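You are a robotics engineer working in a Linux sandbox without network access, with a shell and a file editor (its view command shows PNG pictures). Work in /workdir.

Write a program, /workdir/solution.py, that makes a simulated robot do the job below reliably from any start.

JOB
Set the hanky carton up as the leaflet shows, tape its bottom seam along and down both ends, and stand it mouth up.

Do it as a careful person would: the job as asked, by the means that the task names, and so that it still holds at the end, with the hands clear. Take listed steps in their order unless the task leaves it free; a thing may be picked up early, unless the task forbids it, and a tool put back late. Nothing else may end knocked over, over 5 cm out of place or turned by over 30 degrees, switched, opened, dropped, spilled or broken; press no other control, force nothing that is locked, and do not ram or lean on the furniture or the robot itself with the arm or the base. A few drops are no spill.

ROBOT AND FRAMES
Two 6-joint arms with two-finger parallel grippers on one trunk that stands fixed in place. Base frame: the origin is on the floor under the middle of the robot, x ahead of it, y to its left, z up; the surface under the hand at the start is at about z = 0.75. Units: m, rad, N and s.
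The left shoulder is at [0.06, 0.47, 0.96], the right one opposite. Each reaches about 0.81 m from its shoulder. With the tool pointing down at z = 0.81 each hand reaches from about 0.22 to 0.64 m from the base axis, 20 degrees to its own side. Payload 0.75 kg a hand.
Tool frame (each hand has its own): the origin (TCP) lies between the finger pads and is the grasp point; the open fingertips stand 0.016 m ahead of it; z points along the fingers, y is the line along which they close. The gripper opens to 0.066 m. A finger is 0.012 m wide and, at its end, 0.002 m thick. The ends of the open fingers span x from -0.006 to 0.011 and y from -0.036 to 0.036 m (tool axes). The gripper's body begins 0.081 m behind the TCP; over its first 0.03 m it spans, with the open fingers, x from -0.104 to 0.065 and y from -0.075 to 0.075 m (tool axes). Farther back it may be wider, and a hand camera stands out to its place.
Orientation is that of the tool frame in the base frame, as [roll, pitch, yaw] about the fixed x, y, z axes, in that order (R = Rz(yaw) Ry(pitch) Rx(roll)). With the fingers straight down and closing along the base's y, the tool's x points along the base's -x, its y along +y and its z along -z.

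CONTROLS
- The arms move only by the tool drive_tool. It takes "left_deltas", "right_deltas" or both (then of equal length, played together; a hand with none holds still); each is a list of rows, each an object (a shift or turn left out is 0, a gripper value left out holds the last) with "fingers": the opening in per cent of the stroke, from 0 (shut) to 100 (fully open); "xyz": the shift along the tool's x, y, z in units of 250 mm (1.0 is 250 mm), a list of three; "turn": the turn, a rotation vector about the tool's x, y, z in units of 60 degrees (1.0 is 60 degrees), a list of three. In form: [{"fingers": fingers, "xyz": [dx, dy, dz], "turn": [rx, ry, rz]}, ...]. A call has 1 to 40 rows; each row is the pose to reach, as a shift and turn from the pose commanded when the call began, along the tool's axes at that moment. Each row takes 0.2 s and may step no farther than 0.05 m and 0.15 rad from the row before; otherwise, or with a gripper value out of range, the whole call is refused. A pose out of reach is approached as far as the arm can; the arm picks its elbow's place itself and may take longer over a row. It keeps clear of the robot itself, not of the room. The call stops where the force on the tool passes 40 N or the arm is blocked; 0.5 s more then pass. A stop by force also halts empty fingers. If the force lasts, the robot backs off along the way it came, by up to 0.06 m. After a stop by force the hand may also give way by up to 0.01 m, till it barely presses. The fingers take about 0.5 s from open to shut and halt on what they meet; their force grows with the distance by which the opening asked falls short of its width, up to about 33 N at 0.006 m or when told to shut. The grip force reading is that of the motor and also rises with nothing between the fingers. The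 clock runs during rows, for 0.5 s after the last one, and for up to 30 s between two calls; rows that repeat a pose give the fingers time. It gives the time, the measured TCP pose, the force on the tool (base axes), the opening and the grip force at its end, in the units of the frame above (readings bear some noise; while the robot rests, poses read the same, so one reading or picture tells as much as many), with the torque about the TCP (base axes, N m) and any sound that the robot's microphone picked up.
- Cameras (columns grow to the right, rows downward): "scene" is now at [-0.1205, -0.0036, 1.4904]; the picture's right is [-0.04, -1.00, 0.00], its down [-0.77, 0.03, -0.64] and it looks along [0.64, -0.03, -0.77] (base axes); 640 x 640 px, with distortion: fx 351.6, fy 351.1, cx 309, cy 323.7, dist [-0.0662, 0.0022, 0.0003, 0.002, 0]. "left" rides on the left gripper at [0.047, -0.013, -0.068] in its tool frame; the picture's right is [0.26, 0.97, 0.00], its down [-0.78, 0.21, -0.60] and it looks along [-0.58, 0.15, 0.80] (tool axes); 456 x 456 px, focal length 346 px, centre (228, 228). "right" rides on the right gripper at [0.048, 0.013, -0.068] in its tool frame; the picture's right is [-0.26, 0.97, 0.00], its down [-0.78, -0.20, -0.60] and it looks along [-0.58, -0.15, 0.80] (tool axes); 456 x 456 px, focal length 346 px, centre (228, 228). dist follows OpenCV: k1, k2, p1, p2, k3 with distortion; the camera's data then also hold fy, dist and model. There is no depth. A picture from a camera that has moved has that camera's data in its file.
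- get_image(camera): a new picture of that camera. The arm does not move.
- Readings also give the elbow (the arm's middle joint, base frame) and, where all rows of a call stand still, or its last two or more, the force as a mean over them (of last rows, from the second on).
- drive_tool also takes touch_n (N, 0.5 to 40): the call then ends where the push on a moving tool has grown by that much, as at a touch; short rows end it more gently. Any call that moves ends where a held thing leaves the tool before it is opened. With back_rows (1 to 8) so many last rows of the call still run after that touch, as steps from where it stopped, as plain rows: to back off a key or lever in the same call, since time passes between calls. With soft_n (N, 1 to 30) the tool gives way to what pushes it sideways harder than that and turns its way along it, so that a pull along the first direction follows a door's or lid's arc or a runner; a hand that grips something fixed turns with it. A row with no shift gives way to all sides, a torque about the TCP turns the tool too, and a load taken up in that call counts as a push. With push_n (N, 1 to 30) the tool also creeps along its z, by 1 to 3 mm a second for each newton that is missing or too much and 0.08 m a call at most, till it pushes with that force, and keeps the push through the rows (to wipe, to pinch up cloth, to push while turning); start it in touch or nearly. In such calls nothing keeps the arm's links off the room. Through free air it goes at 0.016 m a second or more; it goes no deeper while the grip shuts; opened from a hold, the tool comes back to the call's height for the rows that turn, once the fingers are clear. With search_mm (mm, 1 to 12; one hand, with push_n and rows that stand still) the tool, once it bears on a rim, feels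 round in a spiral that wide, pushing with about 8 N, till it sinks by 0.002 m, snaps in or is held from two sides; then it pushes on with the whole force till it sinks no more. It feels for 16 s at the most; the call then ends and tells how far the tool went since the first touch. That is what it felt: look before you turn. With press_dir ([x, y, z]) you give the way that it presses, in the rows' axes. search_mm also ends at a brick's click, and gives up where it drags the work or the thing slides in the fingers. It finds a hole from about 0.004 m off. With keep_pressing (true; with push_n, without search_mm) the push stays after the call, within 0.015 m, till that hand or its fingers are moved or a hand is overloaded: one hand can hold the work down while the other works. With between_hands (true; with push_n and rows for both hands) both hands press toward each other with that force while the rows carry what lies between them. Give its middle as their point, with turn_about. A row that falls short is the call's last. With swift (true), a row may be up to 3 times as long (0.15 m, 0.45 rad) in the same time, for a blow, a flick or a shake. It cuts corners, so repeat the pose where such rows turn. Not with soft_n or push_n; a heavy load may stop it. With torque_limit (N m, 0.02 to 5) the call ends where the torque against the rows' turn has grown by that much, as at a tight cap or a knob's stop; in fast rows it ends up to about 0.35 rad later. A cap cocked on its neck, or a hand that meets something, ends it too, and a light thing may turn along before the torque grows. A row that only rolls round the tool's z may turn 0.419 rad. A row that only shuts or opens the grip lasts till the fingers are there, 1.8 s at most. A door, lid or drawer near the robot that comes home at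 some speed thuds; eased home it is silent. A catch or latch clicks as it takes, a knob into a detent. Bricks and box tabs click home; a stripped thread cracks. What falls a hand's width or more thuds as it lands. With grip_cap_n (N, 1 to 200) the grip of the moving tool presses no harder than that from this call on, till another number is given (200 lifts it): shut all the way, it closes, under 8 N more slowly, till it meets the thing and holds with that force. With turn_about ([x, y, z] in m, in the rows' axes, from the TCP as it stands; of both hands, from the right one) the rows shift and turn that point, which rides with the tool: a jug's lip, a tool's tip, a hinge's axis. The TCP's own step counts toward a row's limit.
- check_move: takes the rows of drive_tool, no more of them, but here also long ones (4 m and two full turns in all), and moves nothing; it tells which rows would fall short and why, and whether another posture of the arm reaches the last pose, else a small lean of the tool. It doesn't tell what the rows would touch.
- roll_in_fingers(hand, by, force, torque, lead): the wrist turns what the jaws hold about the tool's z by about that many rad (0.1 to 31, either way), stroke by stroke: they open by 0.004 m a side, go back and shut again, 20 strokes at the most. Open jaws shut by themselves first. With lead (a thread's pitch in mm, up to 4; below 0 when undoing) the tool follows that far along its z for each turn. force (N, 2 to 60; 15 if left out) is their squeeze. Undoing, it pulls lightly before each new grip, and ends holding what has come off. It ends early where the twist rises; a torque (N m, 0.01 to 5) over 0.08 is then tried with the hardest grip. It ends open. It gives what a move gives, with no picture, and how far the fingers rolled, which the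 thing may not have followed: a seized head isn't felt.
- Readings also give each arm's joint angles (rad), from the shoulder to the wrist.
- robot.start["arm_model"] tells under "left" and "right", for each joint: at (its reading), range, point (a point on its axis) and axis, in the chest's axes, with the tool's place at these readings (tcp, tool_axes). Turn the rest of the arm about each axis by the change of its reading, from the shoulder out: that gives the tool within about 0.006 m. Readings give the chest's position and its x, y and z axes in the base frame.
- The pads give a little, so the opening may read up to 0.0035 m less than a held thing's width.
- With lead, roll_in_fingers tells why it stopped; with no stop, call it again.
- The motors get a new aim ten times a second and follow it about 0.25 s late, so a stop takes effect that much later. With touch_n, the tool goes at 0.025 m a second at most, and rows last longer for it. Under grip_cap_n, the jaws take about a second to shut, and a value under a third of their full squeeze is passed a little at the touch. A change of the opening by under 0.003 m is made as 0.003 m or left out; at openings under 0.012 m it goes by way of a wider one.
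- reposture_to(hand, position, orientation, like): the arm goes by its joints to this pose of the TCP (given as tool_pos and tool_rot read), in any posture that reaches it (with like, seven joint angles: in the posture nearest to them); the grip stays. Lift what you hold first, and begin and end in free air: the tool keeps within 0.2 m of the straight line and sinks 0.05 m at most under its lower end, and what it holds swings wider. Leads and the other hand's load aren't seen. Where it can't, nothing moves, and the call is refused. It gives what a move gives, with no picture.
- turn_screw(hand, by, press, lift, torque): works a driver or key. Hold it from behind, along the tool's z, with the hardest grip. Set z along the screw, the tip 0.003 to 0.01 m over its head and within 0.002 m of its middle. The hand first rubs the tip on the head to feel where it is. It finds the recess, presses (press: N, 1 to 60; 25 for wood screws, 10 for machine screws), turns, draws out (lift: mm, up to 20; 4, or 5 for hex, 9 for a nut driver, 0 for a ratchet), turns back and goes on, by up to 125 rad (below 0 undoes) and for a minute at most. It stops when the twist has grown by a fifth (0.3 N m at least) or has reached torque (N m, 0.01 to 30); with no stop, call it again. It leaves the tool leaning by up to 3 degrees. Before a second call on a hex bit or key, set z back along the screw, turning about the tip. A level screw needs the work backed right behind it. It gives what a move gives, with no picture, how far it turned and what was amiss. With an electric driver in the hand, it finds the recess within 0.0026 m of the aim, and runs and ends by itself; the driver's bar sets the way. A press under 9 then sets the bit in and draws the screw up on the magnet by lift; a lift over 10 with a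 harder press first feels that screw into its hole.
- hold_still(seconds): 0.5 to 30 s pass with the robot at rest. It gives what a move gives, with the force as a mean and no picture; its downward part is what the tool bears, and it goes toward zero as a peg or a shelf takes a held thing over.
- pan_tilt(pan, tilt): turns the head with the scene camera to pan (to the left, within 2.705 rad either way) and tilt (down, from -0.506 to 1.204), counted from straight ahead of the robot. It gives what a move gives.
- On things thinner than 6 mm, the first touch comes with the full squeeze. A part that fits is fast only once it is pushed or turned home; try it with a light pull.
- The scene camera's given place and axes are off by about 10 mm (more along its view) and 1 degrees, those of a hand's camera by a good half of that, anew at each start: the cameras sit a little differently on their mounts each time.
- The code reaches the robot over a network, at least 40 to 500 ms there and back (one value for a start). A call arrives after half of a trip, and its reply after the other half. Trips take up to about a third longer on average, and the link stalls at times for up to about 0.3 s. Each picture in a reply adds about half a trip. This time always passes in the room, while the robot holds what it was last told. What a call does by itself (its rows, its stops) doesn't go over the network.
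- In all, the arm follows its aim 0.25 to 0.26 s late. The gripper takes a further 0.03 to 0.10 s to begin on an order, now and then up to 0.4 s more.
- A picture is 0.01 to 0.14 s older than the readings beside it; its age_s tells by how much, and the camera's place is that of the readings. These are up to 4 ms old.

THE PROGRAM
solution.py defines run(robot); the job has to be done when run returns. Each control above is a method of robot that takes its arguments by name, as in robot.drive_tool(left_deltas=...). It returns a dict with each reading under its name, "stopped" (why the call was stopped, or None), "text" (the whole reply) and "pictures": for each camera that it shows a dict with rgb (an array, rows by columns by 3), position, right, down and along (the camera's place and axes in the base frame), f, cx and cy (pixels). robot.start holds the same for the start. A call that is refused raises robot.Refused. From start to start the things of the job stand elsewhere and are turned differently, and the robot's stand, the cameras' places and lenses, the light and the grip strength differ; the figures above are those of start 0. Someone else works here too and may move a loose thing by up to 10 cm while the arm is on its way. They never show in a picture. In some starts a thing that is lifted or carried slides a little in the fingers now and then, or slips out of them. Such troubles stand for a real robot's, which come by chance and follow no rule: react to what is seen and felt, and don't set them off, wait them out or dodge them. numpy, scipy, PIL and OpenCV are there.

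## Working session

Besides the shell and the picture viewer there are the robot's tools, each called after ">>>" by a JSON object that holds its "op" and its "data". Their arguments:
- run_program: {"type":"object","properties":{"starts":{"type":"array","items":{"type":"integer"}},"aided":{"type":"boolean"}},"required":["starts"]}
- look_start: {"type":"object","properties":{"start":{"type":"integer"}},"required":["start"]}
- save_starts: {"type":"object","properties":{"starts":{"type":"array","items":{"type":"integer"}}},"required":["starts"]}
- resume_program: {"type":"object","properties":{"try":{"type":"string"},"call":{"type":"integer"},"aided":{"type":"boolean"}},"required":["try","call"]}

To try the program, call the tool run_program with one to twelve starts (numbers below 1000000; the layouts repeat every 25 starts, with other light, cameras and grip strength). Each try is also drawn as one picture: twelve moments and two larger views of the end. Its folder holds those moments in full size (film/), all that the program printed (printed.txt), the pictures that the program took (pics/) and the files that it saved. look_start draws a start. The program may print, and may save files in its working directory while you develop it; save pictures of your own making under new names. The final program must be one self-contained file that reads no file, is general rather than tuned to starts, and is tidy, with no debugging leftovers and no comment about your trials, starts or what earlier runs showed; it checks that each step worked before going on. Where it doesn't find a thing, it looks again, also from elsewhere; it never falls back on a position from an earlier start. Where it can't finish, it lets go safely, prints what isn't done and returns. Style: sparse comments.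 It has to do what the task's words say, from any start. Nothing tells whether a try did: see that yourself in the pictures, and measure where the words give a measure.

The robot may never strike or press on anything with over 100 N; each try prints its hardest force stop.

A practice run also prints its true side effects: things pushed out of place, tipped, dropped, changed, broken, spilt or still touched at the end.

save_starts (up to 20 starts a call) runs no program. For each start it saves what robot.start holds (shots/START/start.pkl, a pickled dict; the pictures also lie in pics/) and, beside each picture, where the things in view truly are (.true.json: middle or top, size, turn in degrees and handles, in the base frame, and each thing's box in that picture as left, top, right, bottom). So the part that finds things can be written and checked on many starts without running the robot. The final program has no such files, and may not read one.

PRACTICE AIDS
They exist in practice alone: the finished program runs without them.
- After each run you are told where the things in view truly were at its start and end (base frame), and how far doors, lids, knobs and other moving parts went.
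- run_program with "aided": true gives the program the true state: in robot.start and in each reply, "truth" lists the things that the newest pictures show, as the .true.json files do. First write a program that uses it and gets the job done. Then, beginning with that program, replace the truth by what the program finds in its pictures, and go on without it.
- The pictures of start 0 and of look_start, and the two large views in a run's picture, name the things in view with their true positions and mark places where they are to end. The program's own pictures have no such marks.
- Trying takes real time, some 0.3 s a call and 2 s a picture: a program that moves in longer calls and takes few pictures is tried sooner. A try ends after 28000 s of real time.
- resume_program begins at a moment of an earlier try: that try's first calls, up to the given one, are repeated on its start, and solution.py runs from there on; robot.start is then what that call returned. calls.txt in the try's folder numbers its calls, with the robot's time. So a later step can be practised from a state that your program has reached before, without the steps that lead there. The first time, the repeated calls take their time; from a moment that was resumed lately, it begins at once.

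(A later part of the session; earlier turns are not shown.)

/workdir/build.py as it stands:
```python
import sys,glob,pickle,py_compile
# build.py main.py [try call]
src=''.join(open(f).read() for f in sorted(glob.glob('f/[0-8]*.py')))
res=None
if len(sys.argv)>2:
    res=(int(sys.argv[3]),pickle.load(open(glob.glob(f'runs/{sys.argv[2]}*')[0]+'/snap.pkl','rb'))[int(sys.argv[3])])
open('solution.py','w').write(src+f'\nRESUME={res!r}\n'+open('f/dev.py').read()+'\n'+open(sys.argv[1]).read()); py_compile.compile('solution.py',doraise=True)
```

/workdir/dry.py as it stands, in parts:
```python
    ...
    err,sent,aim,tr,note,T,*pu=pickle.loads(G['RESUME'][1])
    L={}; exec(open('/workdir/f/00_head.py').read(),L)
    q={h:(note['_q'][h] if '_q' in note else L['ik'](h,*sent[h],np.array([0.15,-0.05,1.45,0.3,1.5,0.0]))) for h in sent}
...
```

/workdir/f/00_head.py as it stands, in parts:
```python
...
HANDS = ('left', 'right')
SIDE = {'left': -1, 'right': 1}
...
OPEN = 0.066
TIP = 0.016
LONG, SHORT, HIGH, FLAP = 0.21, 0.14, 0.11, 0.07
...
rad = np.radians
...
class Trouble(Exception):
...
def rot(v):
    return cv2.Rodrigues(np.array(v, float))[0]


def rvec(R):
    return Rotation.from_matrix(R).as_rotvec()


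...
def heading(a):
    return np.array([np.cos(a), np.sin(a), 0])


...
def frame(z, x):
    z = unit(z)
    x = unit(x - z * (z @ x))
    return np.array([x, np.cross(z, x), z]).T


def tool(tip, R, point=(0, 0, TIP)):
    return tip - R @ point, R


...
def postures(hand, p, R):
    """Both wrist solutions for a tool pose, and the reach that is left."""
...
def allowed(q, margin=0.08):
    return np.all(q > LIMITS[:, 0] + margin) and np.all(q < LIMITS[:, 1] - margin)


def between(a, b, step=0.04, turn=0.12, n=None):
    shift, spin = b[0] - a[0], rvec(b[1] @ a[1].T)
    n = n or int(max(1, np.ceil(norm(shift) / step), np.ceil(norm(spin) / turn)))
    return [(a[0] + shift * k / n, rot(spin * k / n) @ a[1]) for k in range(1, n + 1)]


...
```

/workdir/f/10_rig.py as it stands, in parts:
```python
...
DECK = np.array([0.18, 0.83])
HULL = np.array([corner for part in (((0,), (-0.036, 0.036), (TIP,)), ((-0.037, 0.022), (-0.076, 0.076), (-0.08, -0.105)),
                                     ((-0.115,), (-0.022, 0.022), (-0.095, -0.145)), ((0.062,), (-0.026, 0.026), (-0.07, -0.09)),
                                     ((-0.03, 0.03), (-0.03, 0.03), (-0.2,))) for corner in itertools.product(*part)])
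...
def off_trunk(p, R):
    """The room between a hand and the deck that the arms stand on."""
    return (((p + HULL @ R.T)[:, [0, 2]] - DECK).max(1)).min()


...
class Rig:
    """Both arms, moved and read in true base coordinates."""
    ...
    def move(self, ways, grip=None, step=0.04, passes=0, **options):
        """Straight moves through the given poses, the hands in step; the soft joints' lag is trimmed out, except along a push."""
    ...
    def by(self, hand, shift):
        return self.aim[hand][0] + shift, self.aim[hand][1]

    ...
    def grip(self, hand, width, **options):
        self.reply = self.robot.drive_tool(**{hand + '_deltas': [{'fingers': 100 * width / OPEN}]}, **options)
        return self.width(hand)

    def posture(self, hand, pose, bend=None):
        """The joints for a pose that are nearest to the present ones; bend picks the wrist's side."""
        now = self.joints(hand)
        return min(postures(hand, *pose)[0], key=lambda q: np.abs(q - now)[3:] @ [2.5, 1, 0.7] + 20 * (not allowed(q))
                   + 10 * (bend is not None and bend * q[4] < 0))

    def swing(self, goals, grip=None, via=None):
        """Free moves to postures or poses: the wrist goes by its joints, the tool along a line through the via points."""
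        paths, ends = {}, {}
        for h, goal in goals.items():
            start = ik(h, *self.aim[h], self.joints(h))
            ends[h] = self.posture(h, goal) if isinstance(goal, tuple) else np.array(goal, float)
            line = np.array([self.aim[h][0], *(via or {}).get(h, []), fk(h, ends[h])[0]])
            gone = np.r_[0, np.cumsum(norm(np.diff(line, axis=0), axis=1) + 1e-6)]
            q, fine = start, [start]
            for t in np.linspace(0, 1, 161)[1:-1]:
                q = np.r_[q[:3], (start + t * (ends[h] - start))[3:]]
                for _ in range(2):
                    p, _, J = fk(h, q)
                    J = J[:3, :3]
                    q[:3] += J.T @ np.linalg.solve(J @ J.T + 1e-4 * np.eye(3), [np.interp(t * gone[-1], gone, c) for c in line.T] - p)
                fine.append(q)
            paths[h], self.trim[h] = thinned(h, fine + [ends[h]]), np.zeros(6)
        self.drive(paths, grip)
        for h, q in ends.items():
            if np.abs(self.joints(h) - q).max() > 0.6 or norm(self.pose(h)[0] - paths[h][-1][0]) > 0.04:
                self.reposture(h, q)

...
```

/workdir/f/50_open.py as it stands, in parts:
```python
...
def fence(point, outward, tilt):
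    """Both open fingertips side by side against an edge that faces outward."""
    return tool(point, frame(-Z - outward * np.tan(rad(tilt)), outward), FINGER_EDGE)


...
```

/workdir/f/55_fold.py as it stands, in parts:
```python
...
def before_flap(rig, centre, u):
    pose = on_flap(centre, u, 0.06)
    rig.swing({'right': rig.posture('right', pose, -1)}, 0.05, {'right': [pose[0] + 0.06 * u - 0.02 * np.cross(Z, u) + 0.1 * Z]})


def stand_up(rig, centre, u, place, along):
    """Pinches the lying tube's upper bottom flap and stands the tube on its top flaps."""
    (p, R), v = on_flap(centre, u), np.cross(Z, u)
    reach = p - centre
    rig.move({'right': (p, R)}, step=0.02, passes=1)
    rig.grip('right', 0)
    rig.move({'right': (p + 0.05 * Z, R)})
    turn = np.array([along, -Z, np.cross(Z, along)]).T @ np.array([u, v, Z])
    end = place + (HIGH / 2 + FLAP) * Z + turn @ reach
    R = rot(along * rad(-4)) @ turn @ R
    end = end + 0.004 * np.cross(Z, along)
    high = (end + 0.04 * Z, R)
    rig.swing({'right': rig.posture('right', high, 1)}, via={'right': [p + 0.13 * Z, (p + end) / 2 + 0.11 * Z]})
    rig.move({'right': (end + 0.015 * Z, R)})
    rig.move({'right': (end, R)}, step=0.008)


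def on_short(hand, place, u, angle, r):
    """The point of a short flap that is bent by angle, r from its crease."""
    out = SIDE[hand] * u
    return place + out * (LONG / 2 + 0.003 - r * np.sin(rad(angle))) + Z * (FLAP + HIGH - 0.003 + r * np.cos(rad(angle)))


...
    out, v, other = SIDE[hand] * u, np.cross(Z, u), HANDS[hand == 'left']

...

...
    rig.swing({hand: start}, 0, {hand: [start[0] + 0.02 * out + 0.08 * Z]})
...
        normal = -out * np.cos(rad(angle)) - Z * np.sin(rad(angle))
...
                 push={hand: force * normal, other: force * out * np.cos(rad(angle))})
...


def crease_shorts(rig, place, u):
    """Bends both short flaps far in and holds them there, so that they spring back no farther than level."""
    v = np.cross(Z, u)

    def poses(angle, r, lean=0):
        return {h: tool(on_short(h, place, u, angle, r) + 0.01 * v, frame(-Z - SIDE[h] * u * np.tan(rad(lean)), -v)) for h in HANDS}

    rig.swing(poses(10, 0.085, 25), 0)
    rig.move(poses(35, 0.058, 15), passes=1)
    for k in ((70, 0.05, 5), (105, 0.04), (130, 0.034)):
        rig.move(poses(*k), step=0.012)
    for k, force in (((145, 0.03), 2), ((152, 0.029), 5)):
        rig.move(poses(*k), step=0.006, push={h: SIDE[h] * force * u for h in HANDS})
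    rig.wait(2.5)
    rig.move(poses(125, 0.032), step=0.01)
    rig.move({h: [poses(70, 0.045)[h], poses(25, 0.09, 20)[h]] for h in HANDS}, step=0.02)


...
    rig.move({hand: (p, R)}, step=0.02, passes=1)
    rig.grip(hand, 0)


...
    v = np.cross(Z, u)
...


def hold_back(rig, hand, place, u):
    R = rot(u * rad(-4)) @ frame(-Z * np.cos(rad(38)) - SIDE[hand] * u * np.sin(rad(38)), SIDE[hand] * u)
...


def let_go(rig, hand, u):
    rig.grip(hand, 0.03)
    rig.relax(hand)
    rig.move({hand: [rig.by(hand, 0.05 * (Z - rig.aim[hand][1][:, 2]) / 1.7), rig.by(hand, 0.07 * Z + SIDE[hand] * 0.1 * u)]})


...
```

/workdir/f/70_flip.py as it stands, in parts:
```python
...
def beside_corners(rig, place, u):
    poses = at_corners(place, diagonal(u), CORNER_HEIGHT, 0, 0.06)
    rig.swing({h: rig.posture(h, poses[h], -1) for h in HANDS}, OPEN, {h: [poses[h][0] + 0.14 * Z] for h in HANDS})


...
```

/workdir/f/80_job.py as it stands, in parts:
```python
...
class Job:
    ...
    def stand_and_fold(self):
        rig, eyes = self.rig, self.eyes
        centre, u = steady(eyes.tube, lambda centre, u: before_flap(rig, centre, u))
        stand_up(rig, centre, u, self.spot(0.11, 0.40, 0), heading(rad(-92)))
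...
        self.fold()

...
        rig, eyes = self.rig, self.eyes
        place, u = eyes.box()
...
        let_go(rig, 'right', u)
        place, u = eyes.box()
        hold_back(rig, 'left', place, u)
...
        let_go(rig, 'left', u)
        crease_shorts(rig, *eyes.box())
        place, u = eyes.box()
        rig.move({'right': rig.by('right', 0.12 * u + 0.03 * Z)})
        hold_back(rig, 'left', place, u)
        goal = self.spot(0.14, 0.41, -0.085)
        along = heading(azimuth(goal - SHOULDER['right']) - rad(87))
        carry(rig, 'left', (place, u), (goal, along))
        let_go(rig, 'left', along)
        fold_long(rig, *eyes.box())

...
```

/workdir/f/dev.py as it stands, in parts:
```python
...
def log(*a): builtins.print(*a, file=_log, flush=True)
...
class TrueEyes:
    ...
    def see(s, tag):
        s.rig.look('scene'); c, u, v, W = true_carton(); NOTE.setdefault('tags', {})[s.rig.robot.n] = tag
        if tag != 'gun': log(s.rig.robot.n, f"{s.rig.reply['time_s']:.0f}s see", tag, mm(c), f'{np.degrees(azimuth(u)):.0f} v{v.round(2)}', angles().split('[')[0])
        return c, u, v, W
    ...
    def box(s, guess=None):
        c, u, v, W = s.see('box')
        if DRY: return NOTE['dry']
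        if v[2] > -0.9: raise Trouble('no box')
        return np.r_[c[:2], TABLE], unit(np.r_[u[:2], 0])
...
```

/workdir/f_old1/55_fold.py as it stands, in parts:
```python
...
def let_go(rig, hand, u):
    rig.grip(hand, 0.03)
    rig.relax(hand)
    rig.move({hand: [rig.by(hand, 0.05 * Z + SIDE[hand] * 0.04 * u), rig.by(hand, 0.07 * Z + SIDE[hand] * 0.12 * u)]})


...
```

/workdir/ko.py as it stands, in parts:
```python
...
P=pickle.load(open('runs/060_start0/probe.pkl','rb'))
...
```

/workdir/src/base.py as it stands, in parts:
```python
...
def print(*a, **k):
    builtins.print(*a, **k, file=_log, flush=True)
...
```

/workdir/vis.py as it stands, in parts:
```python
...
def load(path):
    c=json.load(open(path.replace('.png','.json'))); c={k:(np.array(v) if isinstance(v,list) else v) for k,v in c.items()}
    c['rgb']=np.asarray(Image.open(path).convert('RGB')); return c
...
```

```bash
cd /workdir && python3 - <<'E'
p='f/55_fold.py'; s=open(p).read()
a=s.index('def fold_short('); b=s.index('def crease_shorts(')
s=s[:a]+'''def fold_short(rig, hand, place, u, aside):
    """Bends a short flap in. The push has to be in line with the other hand's hold, or the tube shears."""
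    out, v, other = SIDE[hand] * u, np.cross(Z, u), HANDS[hand == 'left']

    def pose(angle, lean, r, share):
        yaw = 7.5 * aside * share
        R = frame(v * np.sin(yaw) - out * np.cos(yaw) - Z * np.tan(rad(lean)), -Z)
        return tool(on_short(hand, place, u, angle, r) + share * aside * v, R, (0.004, 0, TIP))

    start = pose(-35, 30, 0.062, 1)
    rig.swing({hand: start}, 0, {hand: [start[0] + 0.02 * out + 0.08 * Z]})
    rig.move({hand: pose(-12, 30, 0.055, 1)}, passes=1)
    for angle, lean, r, share, force in ((10, 30, 0.055, 1, 3), (28, 32, 0.054, 0.95, 4), (50, 36, 0.052, 0.8, 4), (80, 46, 0.048, 0.55, 3),
                                         (105, 58, 0.043, 0.35, 1), (125, 68, 0.04, 0.25, 0)):
        normal = -out * np.cos(rad(angle)) - Z * np.sin(rad(angle))
        rig.move({hand: pose(angle, lean, r, share), other: rig.aim[other]}, step=0.01,
                 push={hand: force * normal, other: force * out * np.cos(rad(angle))})
    rig.move({hand: [pose(70, 60, 0.05, 0.25), pose(20, 55, 0.1, 0.25)]}, step=0.025)


'''+s[b:]
a=s.index('def hold_back('); b=s.index('def let_go(')
s=s[:a]+'''def pinch(rig, hand, p, R):
    rig.swing({hand: (p + 0.055 * Z, R)}, 0.05)
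    rig.move({hand: (p, R)}, step=0.02, passes=1)
    rig.grip(hand, 0)


def hold_short(rig, hand, place, u):
    v = np.cross(Z, u)
    pinch(rig, hand, on_short(hand, place, u, 0, 0.05), frame(0.25 * v - Z, -v))


def hold_back(rig, hand, place, u):
    R = rot(u * rad(-4)) @ frame(-Z * np.cos(rad(38)) - SIDE[hand] * u * np.sin(rad(38)), SIDE[hand] * u)
    pinch(rig, hand, place + SIDE[hand] * 0.04 * u + (SHORT / 2 + 0.005) * np.cross(Z, u) + (2 * FLAP + HIGH - 0.022) * Z, R)


'''+s[b:]
s=s.replace("[rig.by(hand, 0.05 * Z + SIDE[hand] * 0.04 * u), rig.by(hand, 0.07 * Z + SIDE[hand] * 0.12 * u)]","[rig.by(hand, 0.05 * (Z - rig.aim[hand][1][:, 2]) / 1.7), rig.by(hand, 0.07 * Z + SIDE[hand] * 0.1 * u)]")
open(p,'w').write(s)
p='f/80_job.py'; s=open(p).read()
s=s.replace('''        place, u = eyes.box()
        fold_short(rig, 'left', place, u)
        let_go(rig, 'right', u)
        place, u = eyes.box()
        hold_back(rig, 'left', place, u)
        fold_short(rig, 'right', place, u)
''','''        let_go(rig, 'right', -Y)
        self.fold()

    def fold(self):
        rig, eyes = self.rig, self.eyes
        place, u = eyes.box()
        hold_short(rig, 'right', place, u)
        fold_short(rig, 'left', place, u, 0)
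        let_go(rig, 'right', u)
        place, u = eyes.box()
        hold_back(rig, 'left', place, u)
        fold_short(rig, 'right', place, u, 0.052)
''')
open(p,'w').write(s)
E
cat > m/c.py <<'E'
def main(robot):
    g=Rig(robot); j=Job(g); j.home=NOTE['home']; eyes=j.eyes
    let_go(g,'right',-Y); j.fold(); eyes.see('end')
E
python3 build.py m/c.py 065_start5 123
```

```text
(no output)
```

>>> {"op": "resume_program", "data": {"try": "065_start5", "call": 123, "aided": true}}

```text
start 5: the program ran to its end; ended at 270 s after 67 calls; force stops 0; side effects: none; picture: runs/066_start5/film.png
truly, at the start (base frame, m): hanky carton middle [0.523, -0.037, 0.751], turned -97.0 degrees; hanky carton left bottom flap middle [0.44, 0.008, 0.757], turned to 0.0 degrees (shut 90.0, open 0.0); hanky carton front bottom flap middle [0.433, -0.027, 0.751], turned to 0.0 degrees (shut 90.0, open 0.0); hanky carton left wall middle [0.527, -0.003, 0.757], turned to 2.0 degrees (shut 90.0, open 0.0); hanky carton back bottom flap middle [0.417, -0.166, 0.76], turned to 0.0 degrees (shut 90.0, open 0.0); hanky carton left top flap middle [0.613, -0.013, 0.757], turned to 0.0 degrees (shut 90.0, open 0.0); hanky carton back wall middle [0.506, -0.176, 0.76], turned to 178.0 degrees (shut 90.0, open 0.0); hanky carton front top flap middle [0.613, -0.048, 0.751], turned to 0.0 degrees (shut 90.0, open 0.0); marker pen middle [0.655, 0.325, 0.759], turned 7.0 degrees; hanky carton back top flap middle [0.596, -0.187, 0.76], turned to 0.0 degrees (shut 90.0, open 0.0); new tape roll middle [0.655, 0.415, 0.774], turned -90.0 degrees; blue tape gun middle [0.517, -0.42, 0.779], turned 6.0 degrees
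truly, at the end (base frame, m): hanky carton middle [0.382, -0.178, 0.875], turned -9.0 degrees; hanky carton front bottom flap middle [0.382, -0.178, 0.966], turned to 1.4 degrees (shut 90.0, open 0.0); hanky carton back bottom flap middle [0.494, -0.091, 0.966], turned to 1.4 degrees (shut 90.0, open 0.0); hanky carton left bottom flap middle [0.326, -0.107, 0.96], turned to -20.2 degrees (shut 90.0, open 0.0); hanky carton right bottom flap middle [0.546, -0.156, 0.962], turned to -9.0 degrees (shut 90.0, open 0.0); hanky carton left wall middle [0.333, -0.117, 0.875], turned to 46.0 degrees (shut 90.0, open 0.0); hanky carton right wall middle [0.543, -0.152, 0.875], turned to 46.0 degrees (shut 90.0, open 0.0); hanky carton front top flap middle [0.382, -0.178, 0.785], turned to 0.8 degrees (shut 90.0, open 0.0); hanky carton left top flap middle [0.333, -0.117, 0.788], turned to -0.1 degrees (shut 90.0, open 0.0); hanky carton right top flap middle [0.542, -0.152, 0.788], turned to 0.5 degrees (shut 90.0, open 0.0); blue tape gun middle [0.495, -0.449, 0.779], turned 25.0 degrees; carton leaflet middle [0.856, -0.043, 0.883], turned -106.0 degrees
truly, parts that move: hanky carton left bottom flap turns from 90 (shut) to 0 (open) degrees: 0 at the start, -42.8 to 9.7 on the way, -20.2 at the end; hanky carton front bottom flap turns from 90 (shut) to 0 (open) degrees: 0 at the start, -0.9 to 5.7 on the way, 1.4 at the end; hanky carton left wall turns from 90 (shut) to 0 (open) degrees: 2 at the start, 2 to 135 on the way, 46 at the end; hanky carton back bottom flap turns from 90 (shut) to 0 (open) degrees: 0 at the start, -4.4 to 6 on the way, 1.4 at the end; hanky carton left top flap turns from 90 (shut) to 0 (open) degrees: 0 at the start, -0.1 to 0.1 on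 the way, -0.1 at the end; hanky carton back wall turns from 90 (shut) to 0 (open) degrees: 178 at the start, 45 to 178 on the way, 134 at the end; hanky carton front top flap turns from 90 (shut) to 0 (open) degrees: 0 at the start, -0.4 to 3.2 on the way, 0.8 at the end; hanky carton back top flap turns from 90 (shut) to 0 (open) degrees: 0 at the start, -5.8 to 1.7 on the way, -0.4 at the end
```

```bash
cd /workdir && sed 's/\( [lr]\[[^F]*F[^]]*\]\) [lr]\[[^W]*W/\1 W/' $(ls -d runs/* | tail -1)/log.txt | cut -c1-130 | head -64
```

```text
124 see gun [523 -426 779] 25.0 0
125 180s g r[496 -33 981] e[1 -0 3] F[2 1 -1] w30 W=85  [344 5 875] -91/90
126 182s m r[498 -133 1050] e[2 0 -1] F[5 4 1] W=85  [344 5 875] -91/90
127 182s see box [416 -1 875] -92 v[-0. -0. -1.] W=85  
128 186s sw r[413 -109 1031] e[1 0 -1] F[4 4 1] w50 W=85  [344 5 875] -91/90
130 188s m r[412 -109 973] e[-0 -0 -4] F[-2 -3 -1] W=85  [344 5 875] -91/90
131 189s g r[411 -110 972] e[-1 -1 -5] F[-1 -2 0] w2 W=87  [340 -2 875] -89/90
-- fold_short
132 192s sw l[421 156 990] e[-1 2 1] F[1 -0 2] w0 W=87  [340 -2 875] -89/90
134 194s m l[422 129 994] e[1 -1 1] F[-4 1 0] W=87  [340 -2 875] -89/90
135 196s m l[421 110 992] e[0 1 -0] F[-3 3 1] W=85 lB=10 [335 0 876] -86/90
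136 197s m l[420 93 987] e[1 0 -0] F[-4 6 5] W=67 lB=3 [310 -8 877] -70/90
137 198s m l[424 83 974] e[5 6 1] F[-5 9 10] W=65 bB=-4 lB=4 [314 -12 877] -70/90
138 199s m l[423 77 943] e[4 9 -6] F[-2 6 0] W=65 bB=-2 lB=5 [314 -21 878] -70/91
139 200s m l[414 67 930] e[-4 -4 -1] F[-3 3 -1] W=65 rB=-2 [286 -19 878] -63/91
140 201s m l[419 74 923] e[0 -2 2] F[-3 4 -1] W=63  [290 -16 878] -63/91
141 203s m l[419 77 1036] e[-0 -1 -0] F[0 0 -2] W=62  [290 -16 878] -62/91
142 204s g r[408 -108 978] e[-3 1 1] F[-2 -3 -1] w30 W=64  [290 -20 875] -63/90
143 206s m r[402 -207 1050] e[-3 1 2] F[4 3 2] W=64  [290 -20 875] -63/90
144 206s see box [362 -15 875] -64 v[-0. -0. -1.] W=64  
-- hold_back
145 207s sw l[410 53 1035] e[-1 -0 2] F[3 -4 1] w50 W=64  [290 -20 875] -63/90
146 208s m l[411 53 980] e[-0 -0 2] F[0 0 2] W=64  [290 -20 875] -63/90
147 210s g l[413 55 981] e[2 1 3] F[2 0 7] w2 W=68 bB=4 [292 -19 886] -67/95
-- fold_short
148 214s sw r[472 -132 989] e[-1 1 -1] F[1 0 2] w0 W=68 lB=-2 [295 -25 884] -64/94
150 215s m r[465 -114 996] e[3 -3 3] F[5 -0 -0] W=63 lB=-2 rB=7 [297 -14 883] -62/93
151 216s m r[442 -83 993] e[-11 9 0] F[-1 -2 -0] W=34 bB=-3 rB=5 [315 51 879] -60/92
152 218s m r[434 -69 980] e[-9 10 -7] F[-3 -4 1] W=22 rB=3 [331 77 877] -62/92
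153 219s m r[426 -62 961] e[-5 7 -12] F[-3 -2 -0] W=20 rB=3 [332 80 877] -62/92
154 220s m r[417 -65 942] e[1 0 -7] F[-4 -4 3] W=25  [325 70 877] -62/92
155 221s m r[419 -77 934] e[10 -5 2] F[-3 -6 4] W=29 rB=4 [319 62 878] -62/92
156 222s m r[423 -89 929] e[15 -10 9] F[-1 -8 7] W=33 rB=4 [315 55 878] -62/92
157 224s m r[407 -80 1036] e[-1 2 -1] F[1 1 -2] W=58 lB=-2 [292 -2 880] -64/92
158 225s g l[404 48 977] e[-7 -6 -1] F[-0 0 9] w30 W=59 lB=6 [285 -2 873] -64/89
159 227s m l[361 137 1051] e[1 -0 4] F[2 -3 1] W=59  [290 -5 875] -64/90
160 227s see box [361 -9 875] -65 v[-0. -0. -1.] W=59  
-- crease_shorts
161 231s sw l[327 87 1026] e[-0 1 1] F[-2 2 -1] w0 r[415 -95 1024] e[2 -0 -1] F[-2 -2 -0] w0 W=59  [290 -5 875] -64/90
163 233s m l[336 67 990] e[-0 -0 0] F[-2 4 0] W=59  [287 -3 874] -64/89
164 234s m l[347 55 960] e[4 3 0] F[-4 8 -0] W=60 lB=-3 [286 -2 874] -65/89
165 235s m l[345 62 933] e[5 3 1] F[-4 7 -1] W=64 lB=-6 rB=-3 [278 0 875] -71/89
166 236s m l[332 65 924] e[-3 -4 2] F[4 -6 1] W=68 lB=-5 rB=-4 [271 4 871] -72/88
167 237s m l[329 75 920] e[-3 -2 2] F[6 -9 3] W=70 lB=-18 rB=-17 [270 0 872] -71/88
168 238s m l[327 80 918] e[-3 -1 0] F[4 -10 5] W=71 lB=-30 rB=-25 [271 -5 871] -70/88
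169 241s wait W=71 lB=-30 rB=-25 [272 -6 872] -70/88
170 242s m l[338 72 923] e[3 3 -2] F[-3 4 0] W=72 lB=-14 rB=-17 [277 -1 873] -72/88
171 244s m l[337 62 1026] e[-0 -2 2] F[2 -3 1] W=71 lB=-14 rB=-11 [278 3 870] -73/88
172 244s see box [350 2 874] -74 v[ 0.04 -0.   -1.  ] W=71 lB=-14 rB=-11 
173 246s m r[438 -191 1054] e[3 -3 0] F[4 3 1] W=71 lB=-14 rB=-11 [278 3 870] -73/88
-- hold_back
174 249s sw l[411 62 1033] e[-0 1 0] F[0 -0 1] w50 W=71 lB=-14 rB=-11 [278 3 870] -73/88
176 251s m l[411 61 978] e[0 -0 -0] F[1 0 1] W=71 lB=-14 rB=-11 [278 3 870] -73/88
177 252s g l[411 61 977] e[1 -1 -1] F[-1 1 2] w2 W=71 bB=-4 lB=-14 rB=-11 [282 5 873] -74/89
-- carry
178 255s m l[471 -2 979] e[0 1 1] F[1 -0 1] W=71 bB=-4 lB=-14 rB=-11 [390 -115 876] -42/90
179 256s g l[471 -2 977] e[-0 0 -1] F[-0 -1 2] w30 W=71 lB=-14 rB=-11 [390 -115 875] -42/90
180 257s m l[397 64 1049] e[0 -1 1] F[2 -3 1] W=71 lB=-14 rB=-11 [390 -115 875] -42/90
181 257s see box [452 -77 875] -43 v[-0. -0. -1.] W=71 lB=-14 rB=-11 
-- fold_long
182 261s sw l[513 44 1048] e[-1 1 -1] F[-4 2 -2] w12 r[374 -201 1052] e[-1 0 3] F[5 2 -0] w12 W=71 lB=-14 rB=-11 [390 -115 875] -4
183 262s m l[519 7 997] e[-1 -2 0] F[-5 4 -1] W=71 lB=-14 rB=-11 [390 -115 875] -42/90
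184 263s m l[496 -19 1000] e[-7 -10 -1] F[-3 2 -3] W=67 lB=-14 rB=-11 [387 -118 875] -38/90
185 264s m l[480 -32 995] e[-5 -4 3] F[0 2 1] W=45 bB=6 fB=6 lB=-14 rB=-11 [368 -101 875] -26/90
```

```bash
cd /workdir && python3 - <<'E'
p='f/55_fold.py'; s=open(p).read()
a=s.index('def fold_short('); b=s.index('def crease_shorts(')
s=s[:a]+'''def fold_short(rig, hand, place, u, width, asides):
    """Bends a short flap in with the farther fingertip, which keeps the given distances from the flap's middle."""
    out, v, other = SIDE[hand] * u, np.cross(Z, u), HANDS[hand == 'left']

    def pose(angle, lean, yaw, r, aside):
        R = frame(v * np.sin(rad(yaw)) - out * np.cos(rad(yaw)) - Z * np.tan(rad(lean)), -Z)
        return tool(on_short(hand, place, u, angle, r) + aside * v, R, (0.004, -SIDE[hand] * width / 2, TIP))

    start = pose(-40, 30, 24, 0.066, asides[0])
    rig.swing({hand: start}, width, {hand: [start[0] + 0.02 * out + 0.08 * Z]})
    rig.move({hand: pose(-9, 30, 24, 0.055, asides[0])}, passes=1)
    rig.move({hand: pose(-3, 30, 24, 0.055, asides[1])}, step=0.008)
    for (angle, *rest, force), aside in zip(((10, 30, 24, 0.055, 3), (28, 32, 24, 0.054, 4), (50, 36, 22, 0.052, 4),
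                                             (80, 44, 16, 0.048, 3), (108, 50, 6, 0.042, 0)), asides[2:]):
        normal = -out * np.cos(rad(angle)) - Z * np.sin(rad(angle))
        rig.move({hand: pose(angle, *rest, aside), other: rig.aim[other]}, step=0.01,
                 push={hand: force * normal, other: force * out * np.cos(rad(angle))})
    rig.move({hand: [pose(70, 50, 6, 0.05, aside), pose(15, 50, 6, 0.1, aside)]}, step=0.025)


def fold_first(rig, place, u):
    """The nearer finger runs outside the front flap and keeps the tube from shearing."""
    fold_short(rig, 'left', place, u, 0.058, (-0.036, -0.017, -0.014, -0.014, -0.015, -0.018, -0.022))


def fold_second(rig, place, u):
    """Pushes close to the wall that the other hand holds, where the push shears the tube least."""
    fold_short(rig, 'right', place, u, 0, (0.053, 0.053, 0.053, 0.051, 0.043, 0.03, 0.018))


'''+s[b:]
s=s.replace("on_short(hand, place, u, 0, 0.05), frame(0.25 * v - Z, -v))","on_short(hand, place, u, 0, 0.05) - 0.01 * v, frame(0.25 * v - Z, -v))")
open(p,'w').write(s)
p='f/80_job.py'; s=open(p).read()
s=s.replace("fold_short(rig, 'left', place, u, 0)","fold_first(rig, *eyes.box())").replace("fold_short(rig, 'right', place, u, 0.052)","fold_second(rig, place, u)")
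open(p,'w').write(s)
E
cat > m/c.py <<'E'
def main(robot):
    g=Rig(robot); j=Job(g); j.home=NOTE['home']; eyes=j.eyes
    def stop(*a): raise Trouble('stop')
    globals()['carry']=stop
    let_go(g,'right',-Y); j.fold(); eyes.see('end')
E
cat > LL <<'E'
#!/bin/bash
# LL [run] from to : compact log
d=$(ls -d /workdir/runs/${1}* | tail -1); awk -v a=${2:-0} -v b=${3:-999} '($1+0>=a && $1+0<=b) || ($1+0==0 && on) {print} {if($1+0>0) on=($1>=a&&$1<=b)}' $d/log.txt | sed 's/\( [lr]\[[^F]*F[^]]*\]\) [lr]\[[^W]*W/\1 W/; s/ [0-9]*s / /' | cut -c1-${4:-130}
E
chmod +x LL; python3 build.py m/c.py 065_start5 123
```

```text
(no output)
```

>>> {"op": "resume_program", "data": {"try": "065_start5", "call": 123, "aided": true}}

```text
start 5: the program ran to its end; ended at 237 s after 40 calls; force stops 0; side effects: hanky carton left bottom is still touched; picture: runs/067_start5/film.png
truly, at the start (base frame, m): hanky carton middle [0.523, -0.037, 0.751], turned -97.0 degrees; hanky carton left bottom flap middle [0.44, 0.008, 0.757], turned to 0.0 degrees (shut 90.0, open 0.0); hanky carton front bottom flap middle [0.433, -0.027, 0.751], turned to 0.0 degrees (shut 90.0, open 0.0); hanky carton left wall middle [0.527, -0.003, 0.757], turned to 2.0 degrees (shut 90.0, open 0.0); hanky carton back bottom flap middle [0.417, -0.166, 0.76], turned to 0.0 degrees (shut 90.0, open 0.0); hanky carton left top flap middle [0.613, -0.013, 0.757], turned to 0.0 degrees (shut 90.0, open 0.0); hanky carton back wall middle [0.506, -0.176, 0.76], turned to 178.0 degrees (shut 90.0, open 0.0); hanky carton front top flap middle [0.613, -0.048, 0.751], turned to 0.0 degrees (shut 90.0, open 0.0); marker pen middle [0.655, 0.325, 0.759], turned 7.0 degrees; hanky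 carton back top flap middle [0.596, -0.187, 0.76], turned to 0.0 degrees (shut 90.0, open 0.0); new tape roll middle [0.655, 0.415, 0.774], turned -90.0 degrees; blue tape gun middle [0.517, -0.42, 0.779], turned 6.0 degrees
truly, at the end (base frame, m): hanky carton middle [0.343, 0.011, 0.875], turned -91.0 degrees; hanky carton left bottom flap middle [0.414, 0.083, 0.948], turned to 54.2 degrees (shut 90.0, open 0.0); hanky carton right bottom flap middle [0.415, -0.073, 0.948], turned to 54.5 degrees (shut 90.0, open 0.0); hanky carton back bottom flap middle [0.486, -0.001, 0.966], turned to -1.1 degrees (shut 90.0, open 0.0); hanky carton left wall middle [0.417, 0.111, 0.875], turned to 86.1 degrees (shut 90.0, open 0.0); hanky carton front bottom flap middle [0.343, 0.011, 0.966], turned to -0.8 degrees (shut 90.0, open 0.0); hanky carton right wall middle [0.412, -0.102, 0.875], turned to 86.1 degrees (shut 90.0, open 0.0); hanky carton back wall middle [0.486, -0.001, 0.875], turned to 93.9 degrees (shut 90.0, open 0.0); hanky carton left top flap middle [0.417, 0.111, 0.788], turned to 0.0 degrees (shut 90.0, open 0.0); hanky carton back top flap middle [0.485, -0.001, 0.785], turned to 0.4 degrees (shut 90.0, open 0.0); hanky carton front top flap middle [0.343, 0.011, 0.785], turned to 0.5 degrees (shut 90.0, open 0.0); marker pen middle [0.655, 0.325, 0.759], turned 7.0 degrees; blue tape gun middle [0.495, -0.449, 0.779], turned 25.0 degrees
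truly, parts that move: hanky carton left bottom flap turns from 90 (shut) to 0 (open) degrees: 0 at the start, 0 to 107.4 on the way, 54.2 at the end; hanky carton front bottom flap turns from 90 (shut) to 0 (open) degrees: 0 at the start, -0.8 to 1.5 on the way, -0.8 at the end; hanky carton left wall turns from 90 (shut) to 0 (open) degrees: 2 at the start, 2 to 89.7 on the way, 86.1 at the end; hanky carton back bottom flap turns from 90 (shut) to 0 (open) degrees: 0 at the start, -3.9 to 0 on the way, -1.1 at the end; hanky carton left top flap turns from 90 (shut) to 0 (open) degrees: 0 at the start, 0 to 0 on the way, 0 at the end; hanky carton back wall turns from 90 (shut) to 0 (open) degrees: 178 at the start, 90.3 to 178 on the way, 93.9 at the end; hanky carton front top flap turns from 90 (shut) to 0 (open) degrees: 0 at the start, 0 to 1.6 on the way, 0.5 at the end; hanky carton back top flap turns from 90 (shut) to 0 (open) degrees: 0 at the start, -0.4 to 0.4 on the way, 0.4 at the end
```

```bash
cd /workdir && ./LL 067 131 177
```

```text
131 see box [412 -0 875] -90 v[-0. -0. -1.] W=86  
-- fold_short
132 sw l[345 151 991] e[1 2 2] F[0 0 1] w58 W=86  [339 1 875] -89/90
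133 m l[345 116 994] e[1 0 1] F[-2 2 0] W=86  [339 1 875] -89/90
134 m l[362 110 994] e[-2 -0 0] F[-4 2 -1] W=87  [340 1 875] -89/90
135 m l[366 97 992] e[-0 0 -0] F[-2 5 1] W=89 lB=9 [343 0 876] -91/90
136 m l[369 83 983] e[2 2 -3] F[-3 4 1] W=90 lB=24 [344 -1 875] -91/90
137 m l[367 69 972] e[1 2 -1] F[-0 3 4] W=90 lB=49 [344 -1 875] -91/90
138 m l[364 61 947] e[1 0 -2] F[-0 1 4] W=90 lB=88 [343 -1 875] -91/90
139 m l[358 68 935] e[-2 -4 6] F[-3 1 3] W=89 lB=107 [343 -1 875] -91/90
140 m l[359 86 1039] e[-1 0 1] F[0 -2 -2] W=89 lB=54 [343 -1 875] -91/90
141 g r[400 -109 976] e[-1 0 -1] F[1 0 2] w30 W=89 lB=54 [343 -1 875] -91/90
142 m r[398 -207 1048] e[1 2 3] F[3 3 1] W=89 lB=54 [343 -1 875] -91/90
143 see box [415 -1 875] -92 v[-0. -0. -1.] W=89 lB=54 
-- hold_back
144 sw l[491 36 1033] e[0 -1 -0] F[-6 4 -2] w50 W=89 lB=54 [343 -1 875] -91/90
146 m l[490 36 977] e[-1 -1 -1] F[8 -5 0] W=89 lB=54 [343 -1 875] -91/90
147 g l[490 36 978] e[-0 -1 -0] F[5 -3 -0] w2 W=88 bB=-2 lB=54 [340 6 878] -92/91
-- fold_short
148 sw r[459 -163 990] e[1 0 1] F[-3 -1 -0] w0 W=88 bB=-2 lB=54 [340 6 879] -92/91
149 m r[458 -130 993] e[-1 0 1] F[-3 -2 -1] W=88 bB=-2 lB=54 [340 6 880] -92/91
150 m r[460 -125 994] e[1 -1 1] F[-2 -2 -0] W=88 bB=-2 lB=54 [340 7 880] -92/91
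151 m r[459 -112 992] e[-0 -0 -0] F[-2 -4 2] W=86 bB=-2 lB=54 rB=12 [341 10 879] -92/91
152 m r[459 -96 983] e[1 -1 -4] F[-2 -5 2] W=86 bB=-3 lB=54 rB=29 [341 13 877] -92/91
153 m r[455 -83 969] e[4 -3 -4] F[1 -4 5] W=86 bB=-4 lB=54 rB=53 [340 13 876] -92/90
154 m r[438 -69 944] e[-2 2 -5] F[-3 -2 4] W=87 bB=-4 lB=54 rB=94 [339 10 876] -92/90
155 m r[429 -72 934] e[-1 4 6] F[-3 0 3] W=87 bB=-4 lB=54 rB=109 [341 9 876] -92/90
156 m r[429 -91 1040] e[-0 -0 1] F[1 0 -2] W=86 bB=-4 lB=54 rB=54 [343 10 876] -91/90
157 g l[492 38 979] e[1 1 1] F[1 -1 1] w30 W=86 lB=54 rB=54 [343 11 875] -91/90
158 m l[497 139 1050] e[2 1 1] F[6 -3 1] W=86 lB=54 rB=54 [343 11 875] -91/90
159 see box [415 6 875] -92 v[-0. -0. -1.] W=86 lB=54 rB=54 
-- crease_shorts
160 sw l[430 107 1027] e[1 1 2] F[2 -1 1] w0 r[422 -94 1025] e[1 -0 0] F[-3 -4 -1] w0 W=86 lB=54 rB=54 [343 11 875] -91/90
162 m l[429 85 989] e[1 0 -1] F[-4 4 -2] W=86 lB=54 rB=54 [343 11 875] -91/90
  !! 163 drive_tool right hand out of reach, approached as far as the arm can: row 2 (row 2: joint 4 at its end (1 is at the shoul
ENDED Trouble('a pose is out of reach')
```

```bash
cd /workdir && cat > qs.py <<'E'
from lib import *
d=glob.glob(f'runs/{sys.argv[1]}*')[0]; rec={r[0]:r for r in pickle.load(open(d+'/rec.pkl','rb'))}
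lo=int(sys.argv[2]) if len(sys.argv)>2 else 0; tag=''
for l in open(d+'/log.txt'):
    w=l.split()
    if w[0]=='--': tag=w[1]
    elif len(w)>2 and w[2]=='sw' and int(w[0]) in rec and int(w[0])>=lo:
        r=rec[int(w[0])]; print(w[0],tag,*[f"{h[0]}{np.delete(r[1][h+'_joint angles'],2).round(1)}" for h in r[3]])
E
python3 qs.py 065_start1; python3 qs.py 067
```

```text
32  r[-0.  -0.1  2.3 -0.3  0.6 -2.6]
44 lay_gun r[ 0.2 -0.   1.4  0.3  1.5 -0. ]
46 lay_gun l[ 1.   0.9  1.   0.1  1.2 -0.2] r[ 0.2  0.5  1.7  0.   1.  -1.9]
77 open_tube l[ 0.1 -0.1  1.5  0.4  1.5 -0. ] r[ 0.2 -0.1  1.4  0.3  1.5 -0. ]
79 open_tube r[ 1.3  0.5  2.3  0.6 -1.3 -1.8]
85 stand_up r[ 0.7  0.6  0.9  0.5  1.3 -1. ]
89 fold_short l[ 0.4  0.2  1.9  1.4  0.7 -1.8]
105 fold_short r[ 0.5  0.2  2.   1.4  0.6 -1.8]
116 crease_shorts l[0.7 0.2 1.5 0.4 1.2 0.6] r[0.8 0.3 1.3 0.3 1.2 0.7]
137 fold_long l[ 0.7  0.4  1.3  0.3  0.9 -0.5] r[ 0.5 -0.2  1.9  0.7  1.2 -1.4]
149 fold_long r[ 0.2 -0.   1.4  0.3  1.5 -0. ]
156 hold_lid r[ 0.1 -0.1  2.3 -0.4  0.6 -2.4]
164 take_gun r[ 0.1  0.4  1.3  1.1  1.1 -0.8]
190 hold_side l[ 0.7  0.7  1.1  1.   1.1 -1.4]
207 hold_side l[ 0.1 -0.1  1.5  0.4  1.5 -0. ]
209 hold_side r[ 0.1 -0.1  2.3 -0.5  0.6 -2.3]
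215 lay_gun r[ 0.2 -0.   1.4  0.3  1.5 -0. ]
217 lay_gun l[ 1.   0.1  2.1  0.6  0.4 -0.5]
219 lay_gun l[ 0.1 -0.1  1.5  0.4  1.5 -0. ]
220 lay_gun r[ 0.3  0.8  0.8  0.4  1.9 -1.4]
222 lay_gun r[ 0.2 -0.1  1.4  0.3  1.5 -0. ]
224 lay_gun l[ 0.8  0.4  2.3 -0.6 -0.6  0.3] r[ 0.1  0.7  1.6 -2.1 -1.4  0.8]
245 turn_over l[ 0.1 -0.1  1.5  0.4  1.5 -0. ] r[ 0.2 -0.   1.4  0.3  1.5 -0. ]
128  r[ 0.9  0.4  1.2 -0.3  1.4  0.9]
132 fold_short l[ 0.6 -0.1  2.3  1.7  0.5 -1.9]
144 hold_back l[ 0.6  0.8  0.6  0.6  1.4 -0.9]
148 fold_short r[ 0.5  0.2  2.  -1.8 -0.6  1.3]
160 crease_shorts l[0.6 0.4 1.2 0.4 1.3 0.6] r[ 0.7  0.4  1.2 -2.9 -1.3 -2.5]
```

```bash
cd /workdir && python3 - <<'E'
p='f/10_rig.py'; s=open(p).read()
a=s.index('    def posture(self'); b=s.index('    def swing(')
s=s[:a]+s[b:]
s=s.replace('''    def swing(self, goals, grip=None, via=None):''','''    def swing(self, goals, grip=None, via=None, bend=1):''')
s=s.replace("ends[h] = self.posture(h, goal) if isinstance(goal, tuple) else np.array(goal, float)","ends[h] = posture(h, goal, bend) if isinstance(goal, tuple) else np.array(goal, float)")
open(p,'w').write(s)
p='f/00_head.py'; s=open(p).read()
s=s.replace('''def between(a, b''','''def posture(hand, pose, bend):
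    """The joints for a pose, with the wrist bent to the given side if its range allows."""
    return max(postures(hand, *pose)[0], key=lambda q: 2 * allowed(q, 0.03) + (bend * q[4] > 0))


def between(a, b''')
open(p,'w').write(s)
p='f/55_fold.py'; s=open(p).read()
s=s.replace("rig.swing({'right': rig.posture('right', pose, -1)}, 0.05, {'right': [pose[0] + 0.06 * u - 0.02 * np.cross(Z, u) + 0.1 * Z]})","rig.swing({'right': pose}, 0.05, {'right': [pose[0] + 0.06 * u - 0.02 * np.cross(Z, u) + 0.1 * Z]}, -1)")
s=s.replace("rig.swing({'right': rig.posture('right', high, 1)}, via","rig.swing({'right': high}, via")
open(p,'w').write(s)
p='f/60_tape.py'; s=open(p).read()
s=s.replace("rig.swing({'right': rig.posture('right', high, 1)}, via","rig.swing({'right': high}, via")
open(p,'w').write(s)
p='f/70_flip.py'; s=open(p).read()
s=s.replace("rig.swing({h: rig.posture(h, poses[h], -1) for h in HANDS}, OPEN, {h: [poses[h][0] + 0.14 * Z] for h in HANDS})","rig.swing(poses, OPEN, {h: [poses[h][0] + 0.14 * Z] for h in HANDS}, -1)")
open(p,'w').write(s)
E
grep -n "rig.posture\|self.posture" f/*.py; python3 - <<'E'
import sys; sys.argv=['x']; 
exec(open('/workdir/lib.py').read())
import os; os.chdir('/workdir')
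rec=pickle.load(open(glob.glob('runs/065_start2/rec.pkl')[0],'rb'))
sn=pickle.load(open('runs/065_start2/snap.pkl','rb')); err,sent,aim,*_=pickle.loads(sn[max(sn)])
p,R=sent['right']; print(p,R.round(2)); P=p+HULL@R.T; print(P[np.argsort((P[:,[0,2]]-DECK).max(1))[:6]], off_trunk(p,R), off_trunk(*aim['right']))
E
cat runs/065_start2/calls.txt | tail -3 | cut -c1-300; cat ko.py | head -40
```

```text
[ 0.243 -0.162  0.786] [[-0.58 -0.82  0.03]
 [-0.82  0.58  0.05]
 [-0.06  0.01 -1.  ]]
[[ 0.184 -0.202  0.853]
 [ 0.214 -0.141  0.771]
 [ 0.166 -0.141  0.866]
 [ 0.2   -0.093  0.869]
 [ 0.183 -0.203  0.873]
 [ 0.226 -0.233  0.873]] 0.023008759583068805 0.021583071910816654
54 93.9 s drive_tool
55 94.2 s get_image
56 95.5 s drive_tool
from lib import *
P=pickle.load(open('runs/060_start0/probe.pkl','rb'))
S=[(p,R,'body' in t) for p,R,t in P if 'body' in t or 'every row' in t]
def boxpts(x,y,z): return [(a,b,c) for a in x for b in y for c in z]
pts=np.array(boxpts((0,),(-0.02,0.02),(0.016,))+boxpts((-0.037,0.022),(-0.076,0.076),(-0.08,-0.105))+boxpts((-0.115,),(-0.022,0.022),(-0.095,-0.145))+boxpts((0.062,),(-0.0,0.026),(-0.07,-0.09))+boxpts((-0.03,0.03),(-0.03,0.03),(-0.2,)))
def gap(p,R,xe,zt):
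    Q=p+pts@R.T
    e=np.array([fk('right',q)[0] for q in []])
    dx,dz=Q[:,0]-xe,Q[:,2]-zt
    return np.where((dx>0)&(dz>0),np.hypot(dx,dz),np.maximum(dx,dz)).min()
y=np.array([s[2] for s in S]); best=[]
for xe in np.arange(0.08,0.24,0.01):
  for zt in np.arange(0.8,0.98,0.01):
    g=np.array([gap(p,R,xe,zt) for p,R,_ in S])
    for m in (0,0.01,0.02,0.03): best.append((np.sum((g<m)!=y),round(xe,2),round(zt,2),m))
best.sort(); print(best[:10])
_,xe,zt,m=best[0]; g=np.array([gap(p,R,xe,zt) for p,R,_ in S])
print('body gaps',np.sort(g[y])[-12:],'ok gaps',np.sort(g[~y])[:12])
for (p,R,b),gg in zip(S,g):
    if (gg<m)!=b: print(b,round(gg,3),p,R[:,2],R[:,0])
```

```bash
cd /workdir && cat > m/d.py <<'E'
def main(robot):
    g=Rig(robot); out=[]; h='right'
    g.swing({h:fence(np.array([0.33,-0.2,0.9]),heading(rad(-120)),0)})
    p0,R0=g.sent[h]
    def row(p,R): return {'xyz':((p-p0)@R0/0.25).tolist(),'turn':(rvec(R0.T@R)/rad(60)).tolist()}
    for y in (-0.06,-0.16,-0.28):
      for az in (-90,-110,-125,-140,-155):
        for tilt in (-8,4,14):
          for z in (0.752,0.82):
            xs=np.arange(0.32,0.15,-0.005); P=[fence(np.array([x,y,z]),heading(rad(az)),tilt) for x in xs]
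            t=robot.check_move(right_deltas=[row(*p) for p in P])['text']; out.append((y,az,tilt,z,P,t))
    pickle.dump(out,open('probe.pkl','wb')); log(out[20][-1][:600])
E
python3 build.py m/d.py 065_start2 30
```

```text
(no output)
```

>>> {"op": "resume_program", "data": {"try": "065_start2", "call": 30}}

```text
start 2: the program ran to its end; ended at 84 s after 91 calls; force stops 0; side effects: none; picture: runs/068_start2/film.png
truly, at the start (base frame, m): hanky carton back top flap middle [0.359, -0.109, 0.76], turned to 0.0 degrees (shut 90.0, open 0.0); hanky carton back bottom flap middle [0.323, 0.068, 0.76], turned to 0.0 degrees (shut 90.0, open 0.0); hanky carton back wall middle [0.341, -0.02, 0.76], turned to 178.0 degrees (shut 90.0, open 0.0); hanky carton right wall middle [0.306, -0.027, 0.754], turned to 2.0 degrees (shut 90.0, open 0.0); hanky carton front bottom flap middle [0.46, 0.096, 0.751], turned to 0.0 degrees (shut 90.0, open 0.0); hanky carton left bottom flap middle [0.495, 0.1, 0.757], turned to 0.0 degrees (shut 90.0, open 0.0); hanky carton front top flap middle [0.496, -0.081, 0.751], turned to 0.0 degrees (shut 90.0, open 0.0); hanky carton left top flap middle [0.53, -0.071, 0.757], turned to 0.0 degrees (shut 90.0, open 0.0); hanky carton left wall middle [0.513, 0.014, 0.757], turned to 2.0 degrees (shut 90.0, open 0.0); marker pen middle [0.555, 0.275, 0.759], turned 7.0 degrees; new tape roll middle [0.555, 0.365, 0.774], turned -90.0 degrees; blue tape gun middle [0.463, -0.434, 0.779], turned -1.0 degrees
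truly, at the end (base frame, m): hanky carton back top flap middle [0.359, -0.109, 0.76], turned to 0.0 degrees (shut 90.0, open 0.0); hanky carton back wall middle [0.341, -0.02, 0.76], turned to 178.0 degrees (shut 90.0, open 0.0); hanky carton front top flap middle [0.496, -0.081, 0.751], turned to 0.0 degrees (shut 90.0, open 0.0); hanky carton left top flap middle [0.53, -0.071, 0.757], turned to 0.0 degrees (shut 90.0, open 0.0); hanky carton back bottom flap middle [0.323, 0.068, 0.76], turned to 0.0 degrees (shut 90.0, open 0.0); blue tape gun middle [0.463, -0.434, 0.779], turned -1.0 degrees; hanky carton left wall middle [0.513, 0.014, 0.757], turned to 2.0 degrees (shut 90.0, open 0.0); hanky carton front bottom flap middle [0.46, 0.096, 0.751], turned to 0.0 degrees (shut 90.0, open 0.0); hanky carton left bottom flap middle [0.495, 0.1, 0.757], turned to 0.0 degrees (shut 90.0, open 0.0); new tape roll middle [0.555, 0.365, 0.774], turned -90.0 degrees; marker pen middle [0.555, 0.275, 0.759], turned 7.0 degrees; carton leaflet middle [0.758, -0.119, 0.883], turned -94.0 degrees
truly, parts that move: hanky carton back top flap turns from 90 (shut) to 0 (open) degrees: 0 at the start, 0 to 0 on the way, 0 at the end; hanky carton back bottom flap turns from 90 (shut) to 0 (open) degrees: 0 at the start, 0 to 0 on the way, 0 at the end; hanky carton back wall turns from 90 (shut) to 0 (open) degrees: 178 at the start, 178 to 178 on the way, 178 at the end; hanky carton right wall turns from 90 (shut) to 0 (open) degrees: 2 at the start, 2 to 2 on the way, 2 at the end; hanky carton front bottom flap turns from 90 (shut) to 0 (open) degrees: 0 at the start, 0 to 0 on the way, 0 at the end; hanky carton left bottom flap turns from 90 (shut) to 0 (open) degrees: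 0 at the start, 0 to 0 on the way, 0 at the end; hanky carton front top flap turns from 90 (shut) to 0 (open) degrees: 0 at the start, 0 to 0 on the way, 0 at the end; hanky carton left top flap turns from 90 (shut) to 0 (open) degrees: 0 at the start, 0 to 0 on the way, 0 at the end
```

```bash
cd /workdir && cat runs/068*/log.txt | cut -c1-700
```

```text
31 59s sw r[328 -204 914] e[0 0 2] F[2 0 1] w66 W=2  [453 69 751] -140/0
right hand would fall short: row 18, 19, 20, 21, 22, 23, 24, 25, 26, 27, 28, 29, 30, 31, 32, 33, 34 (row 18: the arm would meet the robot's body; short by 0.006 m and 0.0 rad; no clear posture reaches the last pose from here)
```

```bash
cd /workdir && cat > ko2.py <<'E'
from lib import *
P=pickle.load(open('runs/068_start2/probe.pkl','rb')); last=None
for y,az,tilt,z,Ps,t in P:
    m=re.search(r'row (\d+): ([^;]*)',t); k=int(m[1])-1 if m else len(Ps)-1
    if (y,az)!=last: print(); print(y,az,end=': ')
    last=(y,az); print(f"{(0.32-0.005*k)*1000:.0f}{'b' if m and 'body' in m[2] else 'r'}({off_trunk(*Ps[k])*1000:.0f})",end=' ')
E
python3 ko2.py
```

```text
-0.06 -90: 230b(9) 210b(-6) 230b(12) 210b(-6) 240b(5) 210b(-6) 
-0.06 -110: 235b(9) 210b(-6) 240b(11) 210b(-5) 245b(5) 215b(0) 
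-0.06 -125: 230b(12) 210b(-2) 240b(-1) 210b(-2) 245b(-5) 215b(4) 
-0.06 -140: 225b(12) 205b(-2) 235b(-1) 205b(-1) 245b(-15) 210b(4) 
-0.06 -155: 215b(12) 200b(0) 225b(-1) 200b(1) 255b(-12) 205b(7) 
-0.16 -90: 230b(9) 210b(-6) 230b(12) 210b(-6) 240b(5) 210b(-6) 
-0.16 -110: 235b(9) 210b(-6) 240b(11) 215b(-0) 250b(5) 215b(0) 
-0.16 -125: 230b(12) 210b(-2) 240b(-1) 210b(-2) 250b(0) 215b(4) 
-0.16 -140: 225b(12) 205b(-2) 235b(-1) 210b(4) 250b(-11) 210b(4) 
-0.16 -155: 215b(12) 200b(0) 235b(-1) 200b(1) 255b(-12) 205b(7) 
-0.28 -90: 230b(9) 210b(-6) 230b(12) 210b(-6) 245b(5) 215b(-1) 
-0.28 -110: 235b(9) 210b(-6) 240b(11) 215b(-0) 255b(5) 215b(0) 
-0.28 -125: 230b(12) 210b(-2) 240b(-1) 215b(3) 255b(5) 215b(4) 
-0.28 -140: 225b(12) 205b(-2) 235b(-1) 210b(4) 250b(-11) 210b(4) 
-0.28 -155: 215b(12) 200b(0) 235b(-1) 200b(1) 255b(-12) 205b(7) 
```

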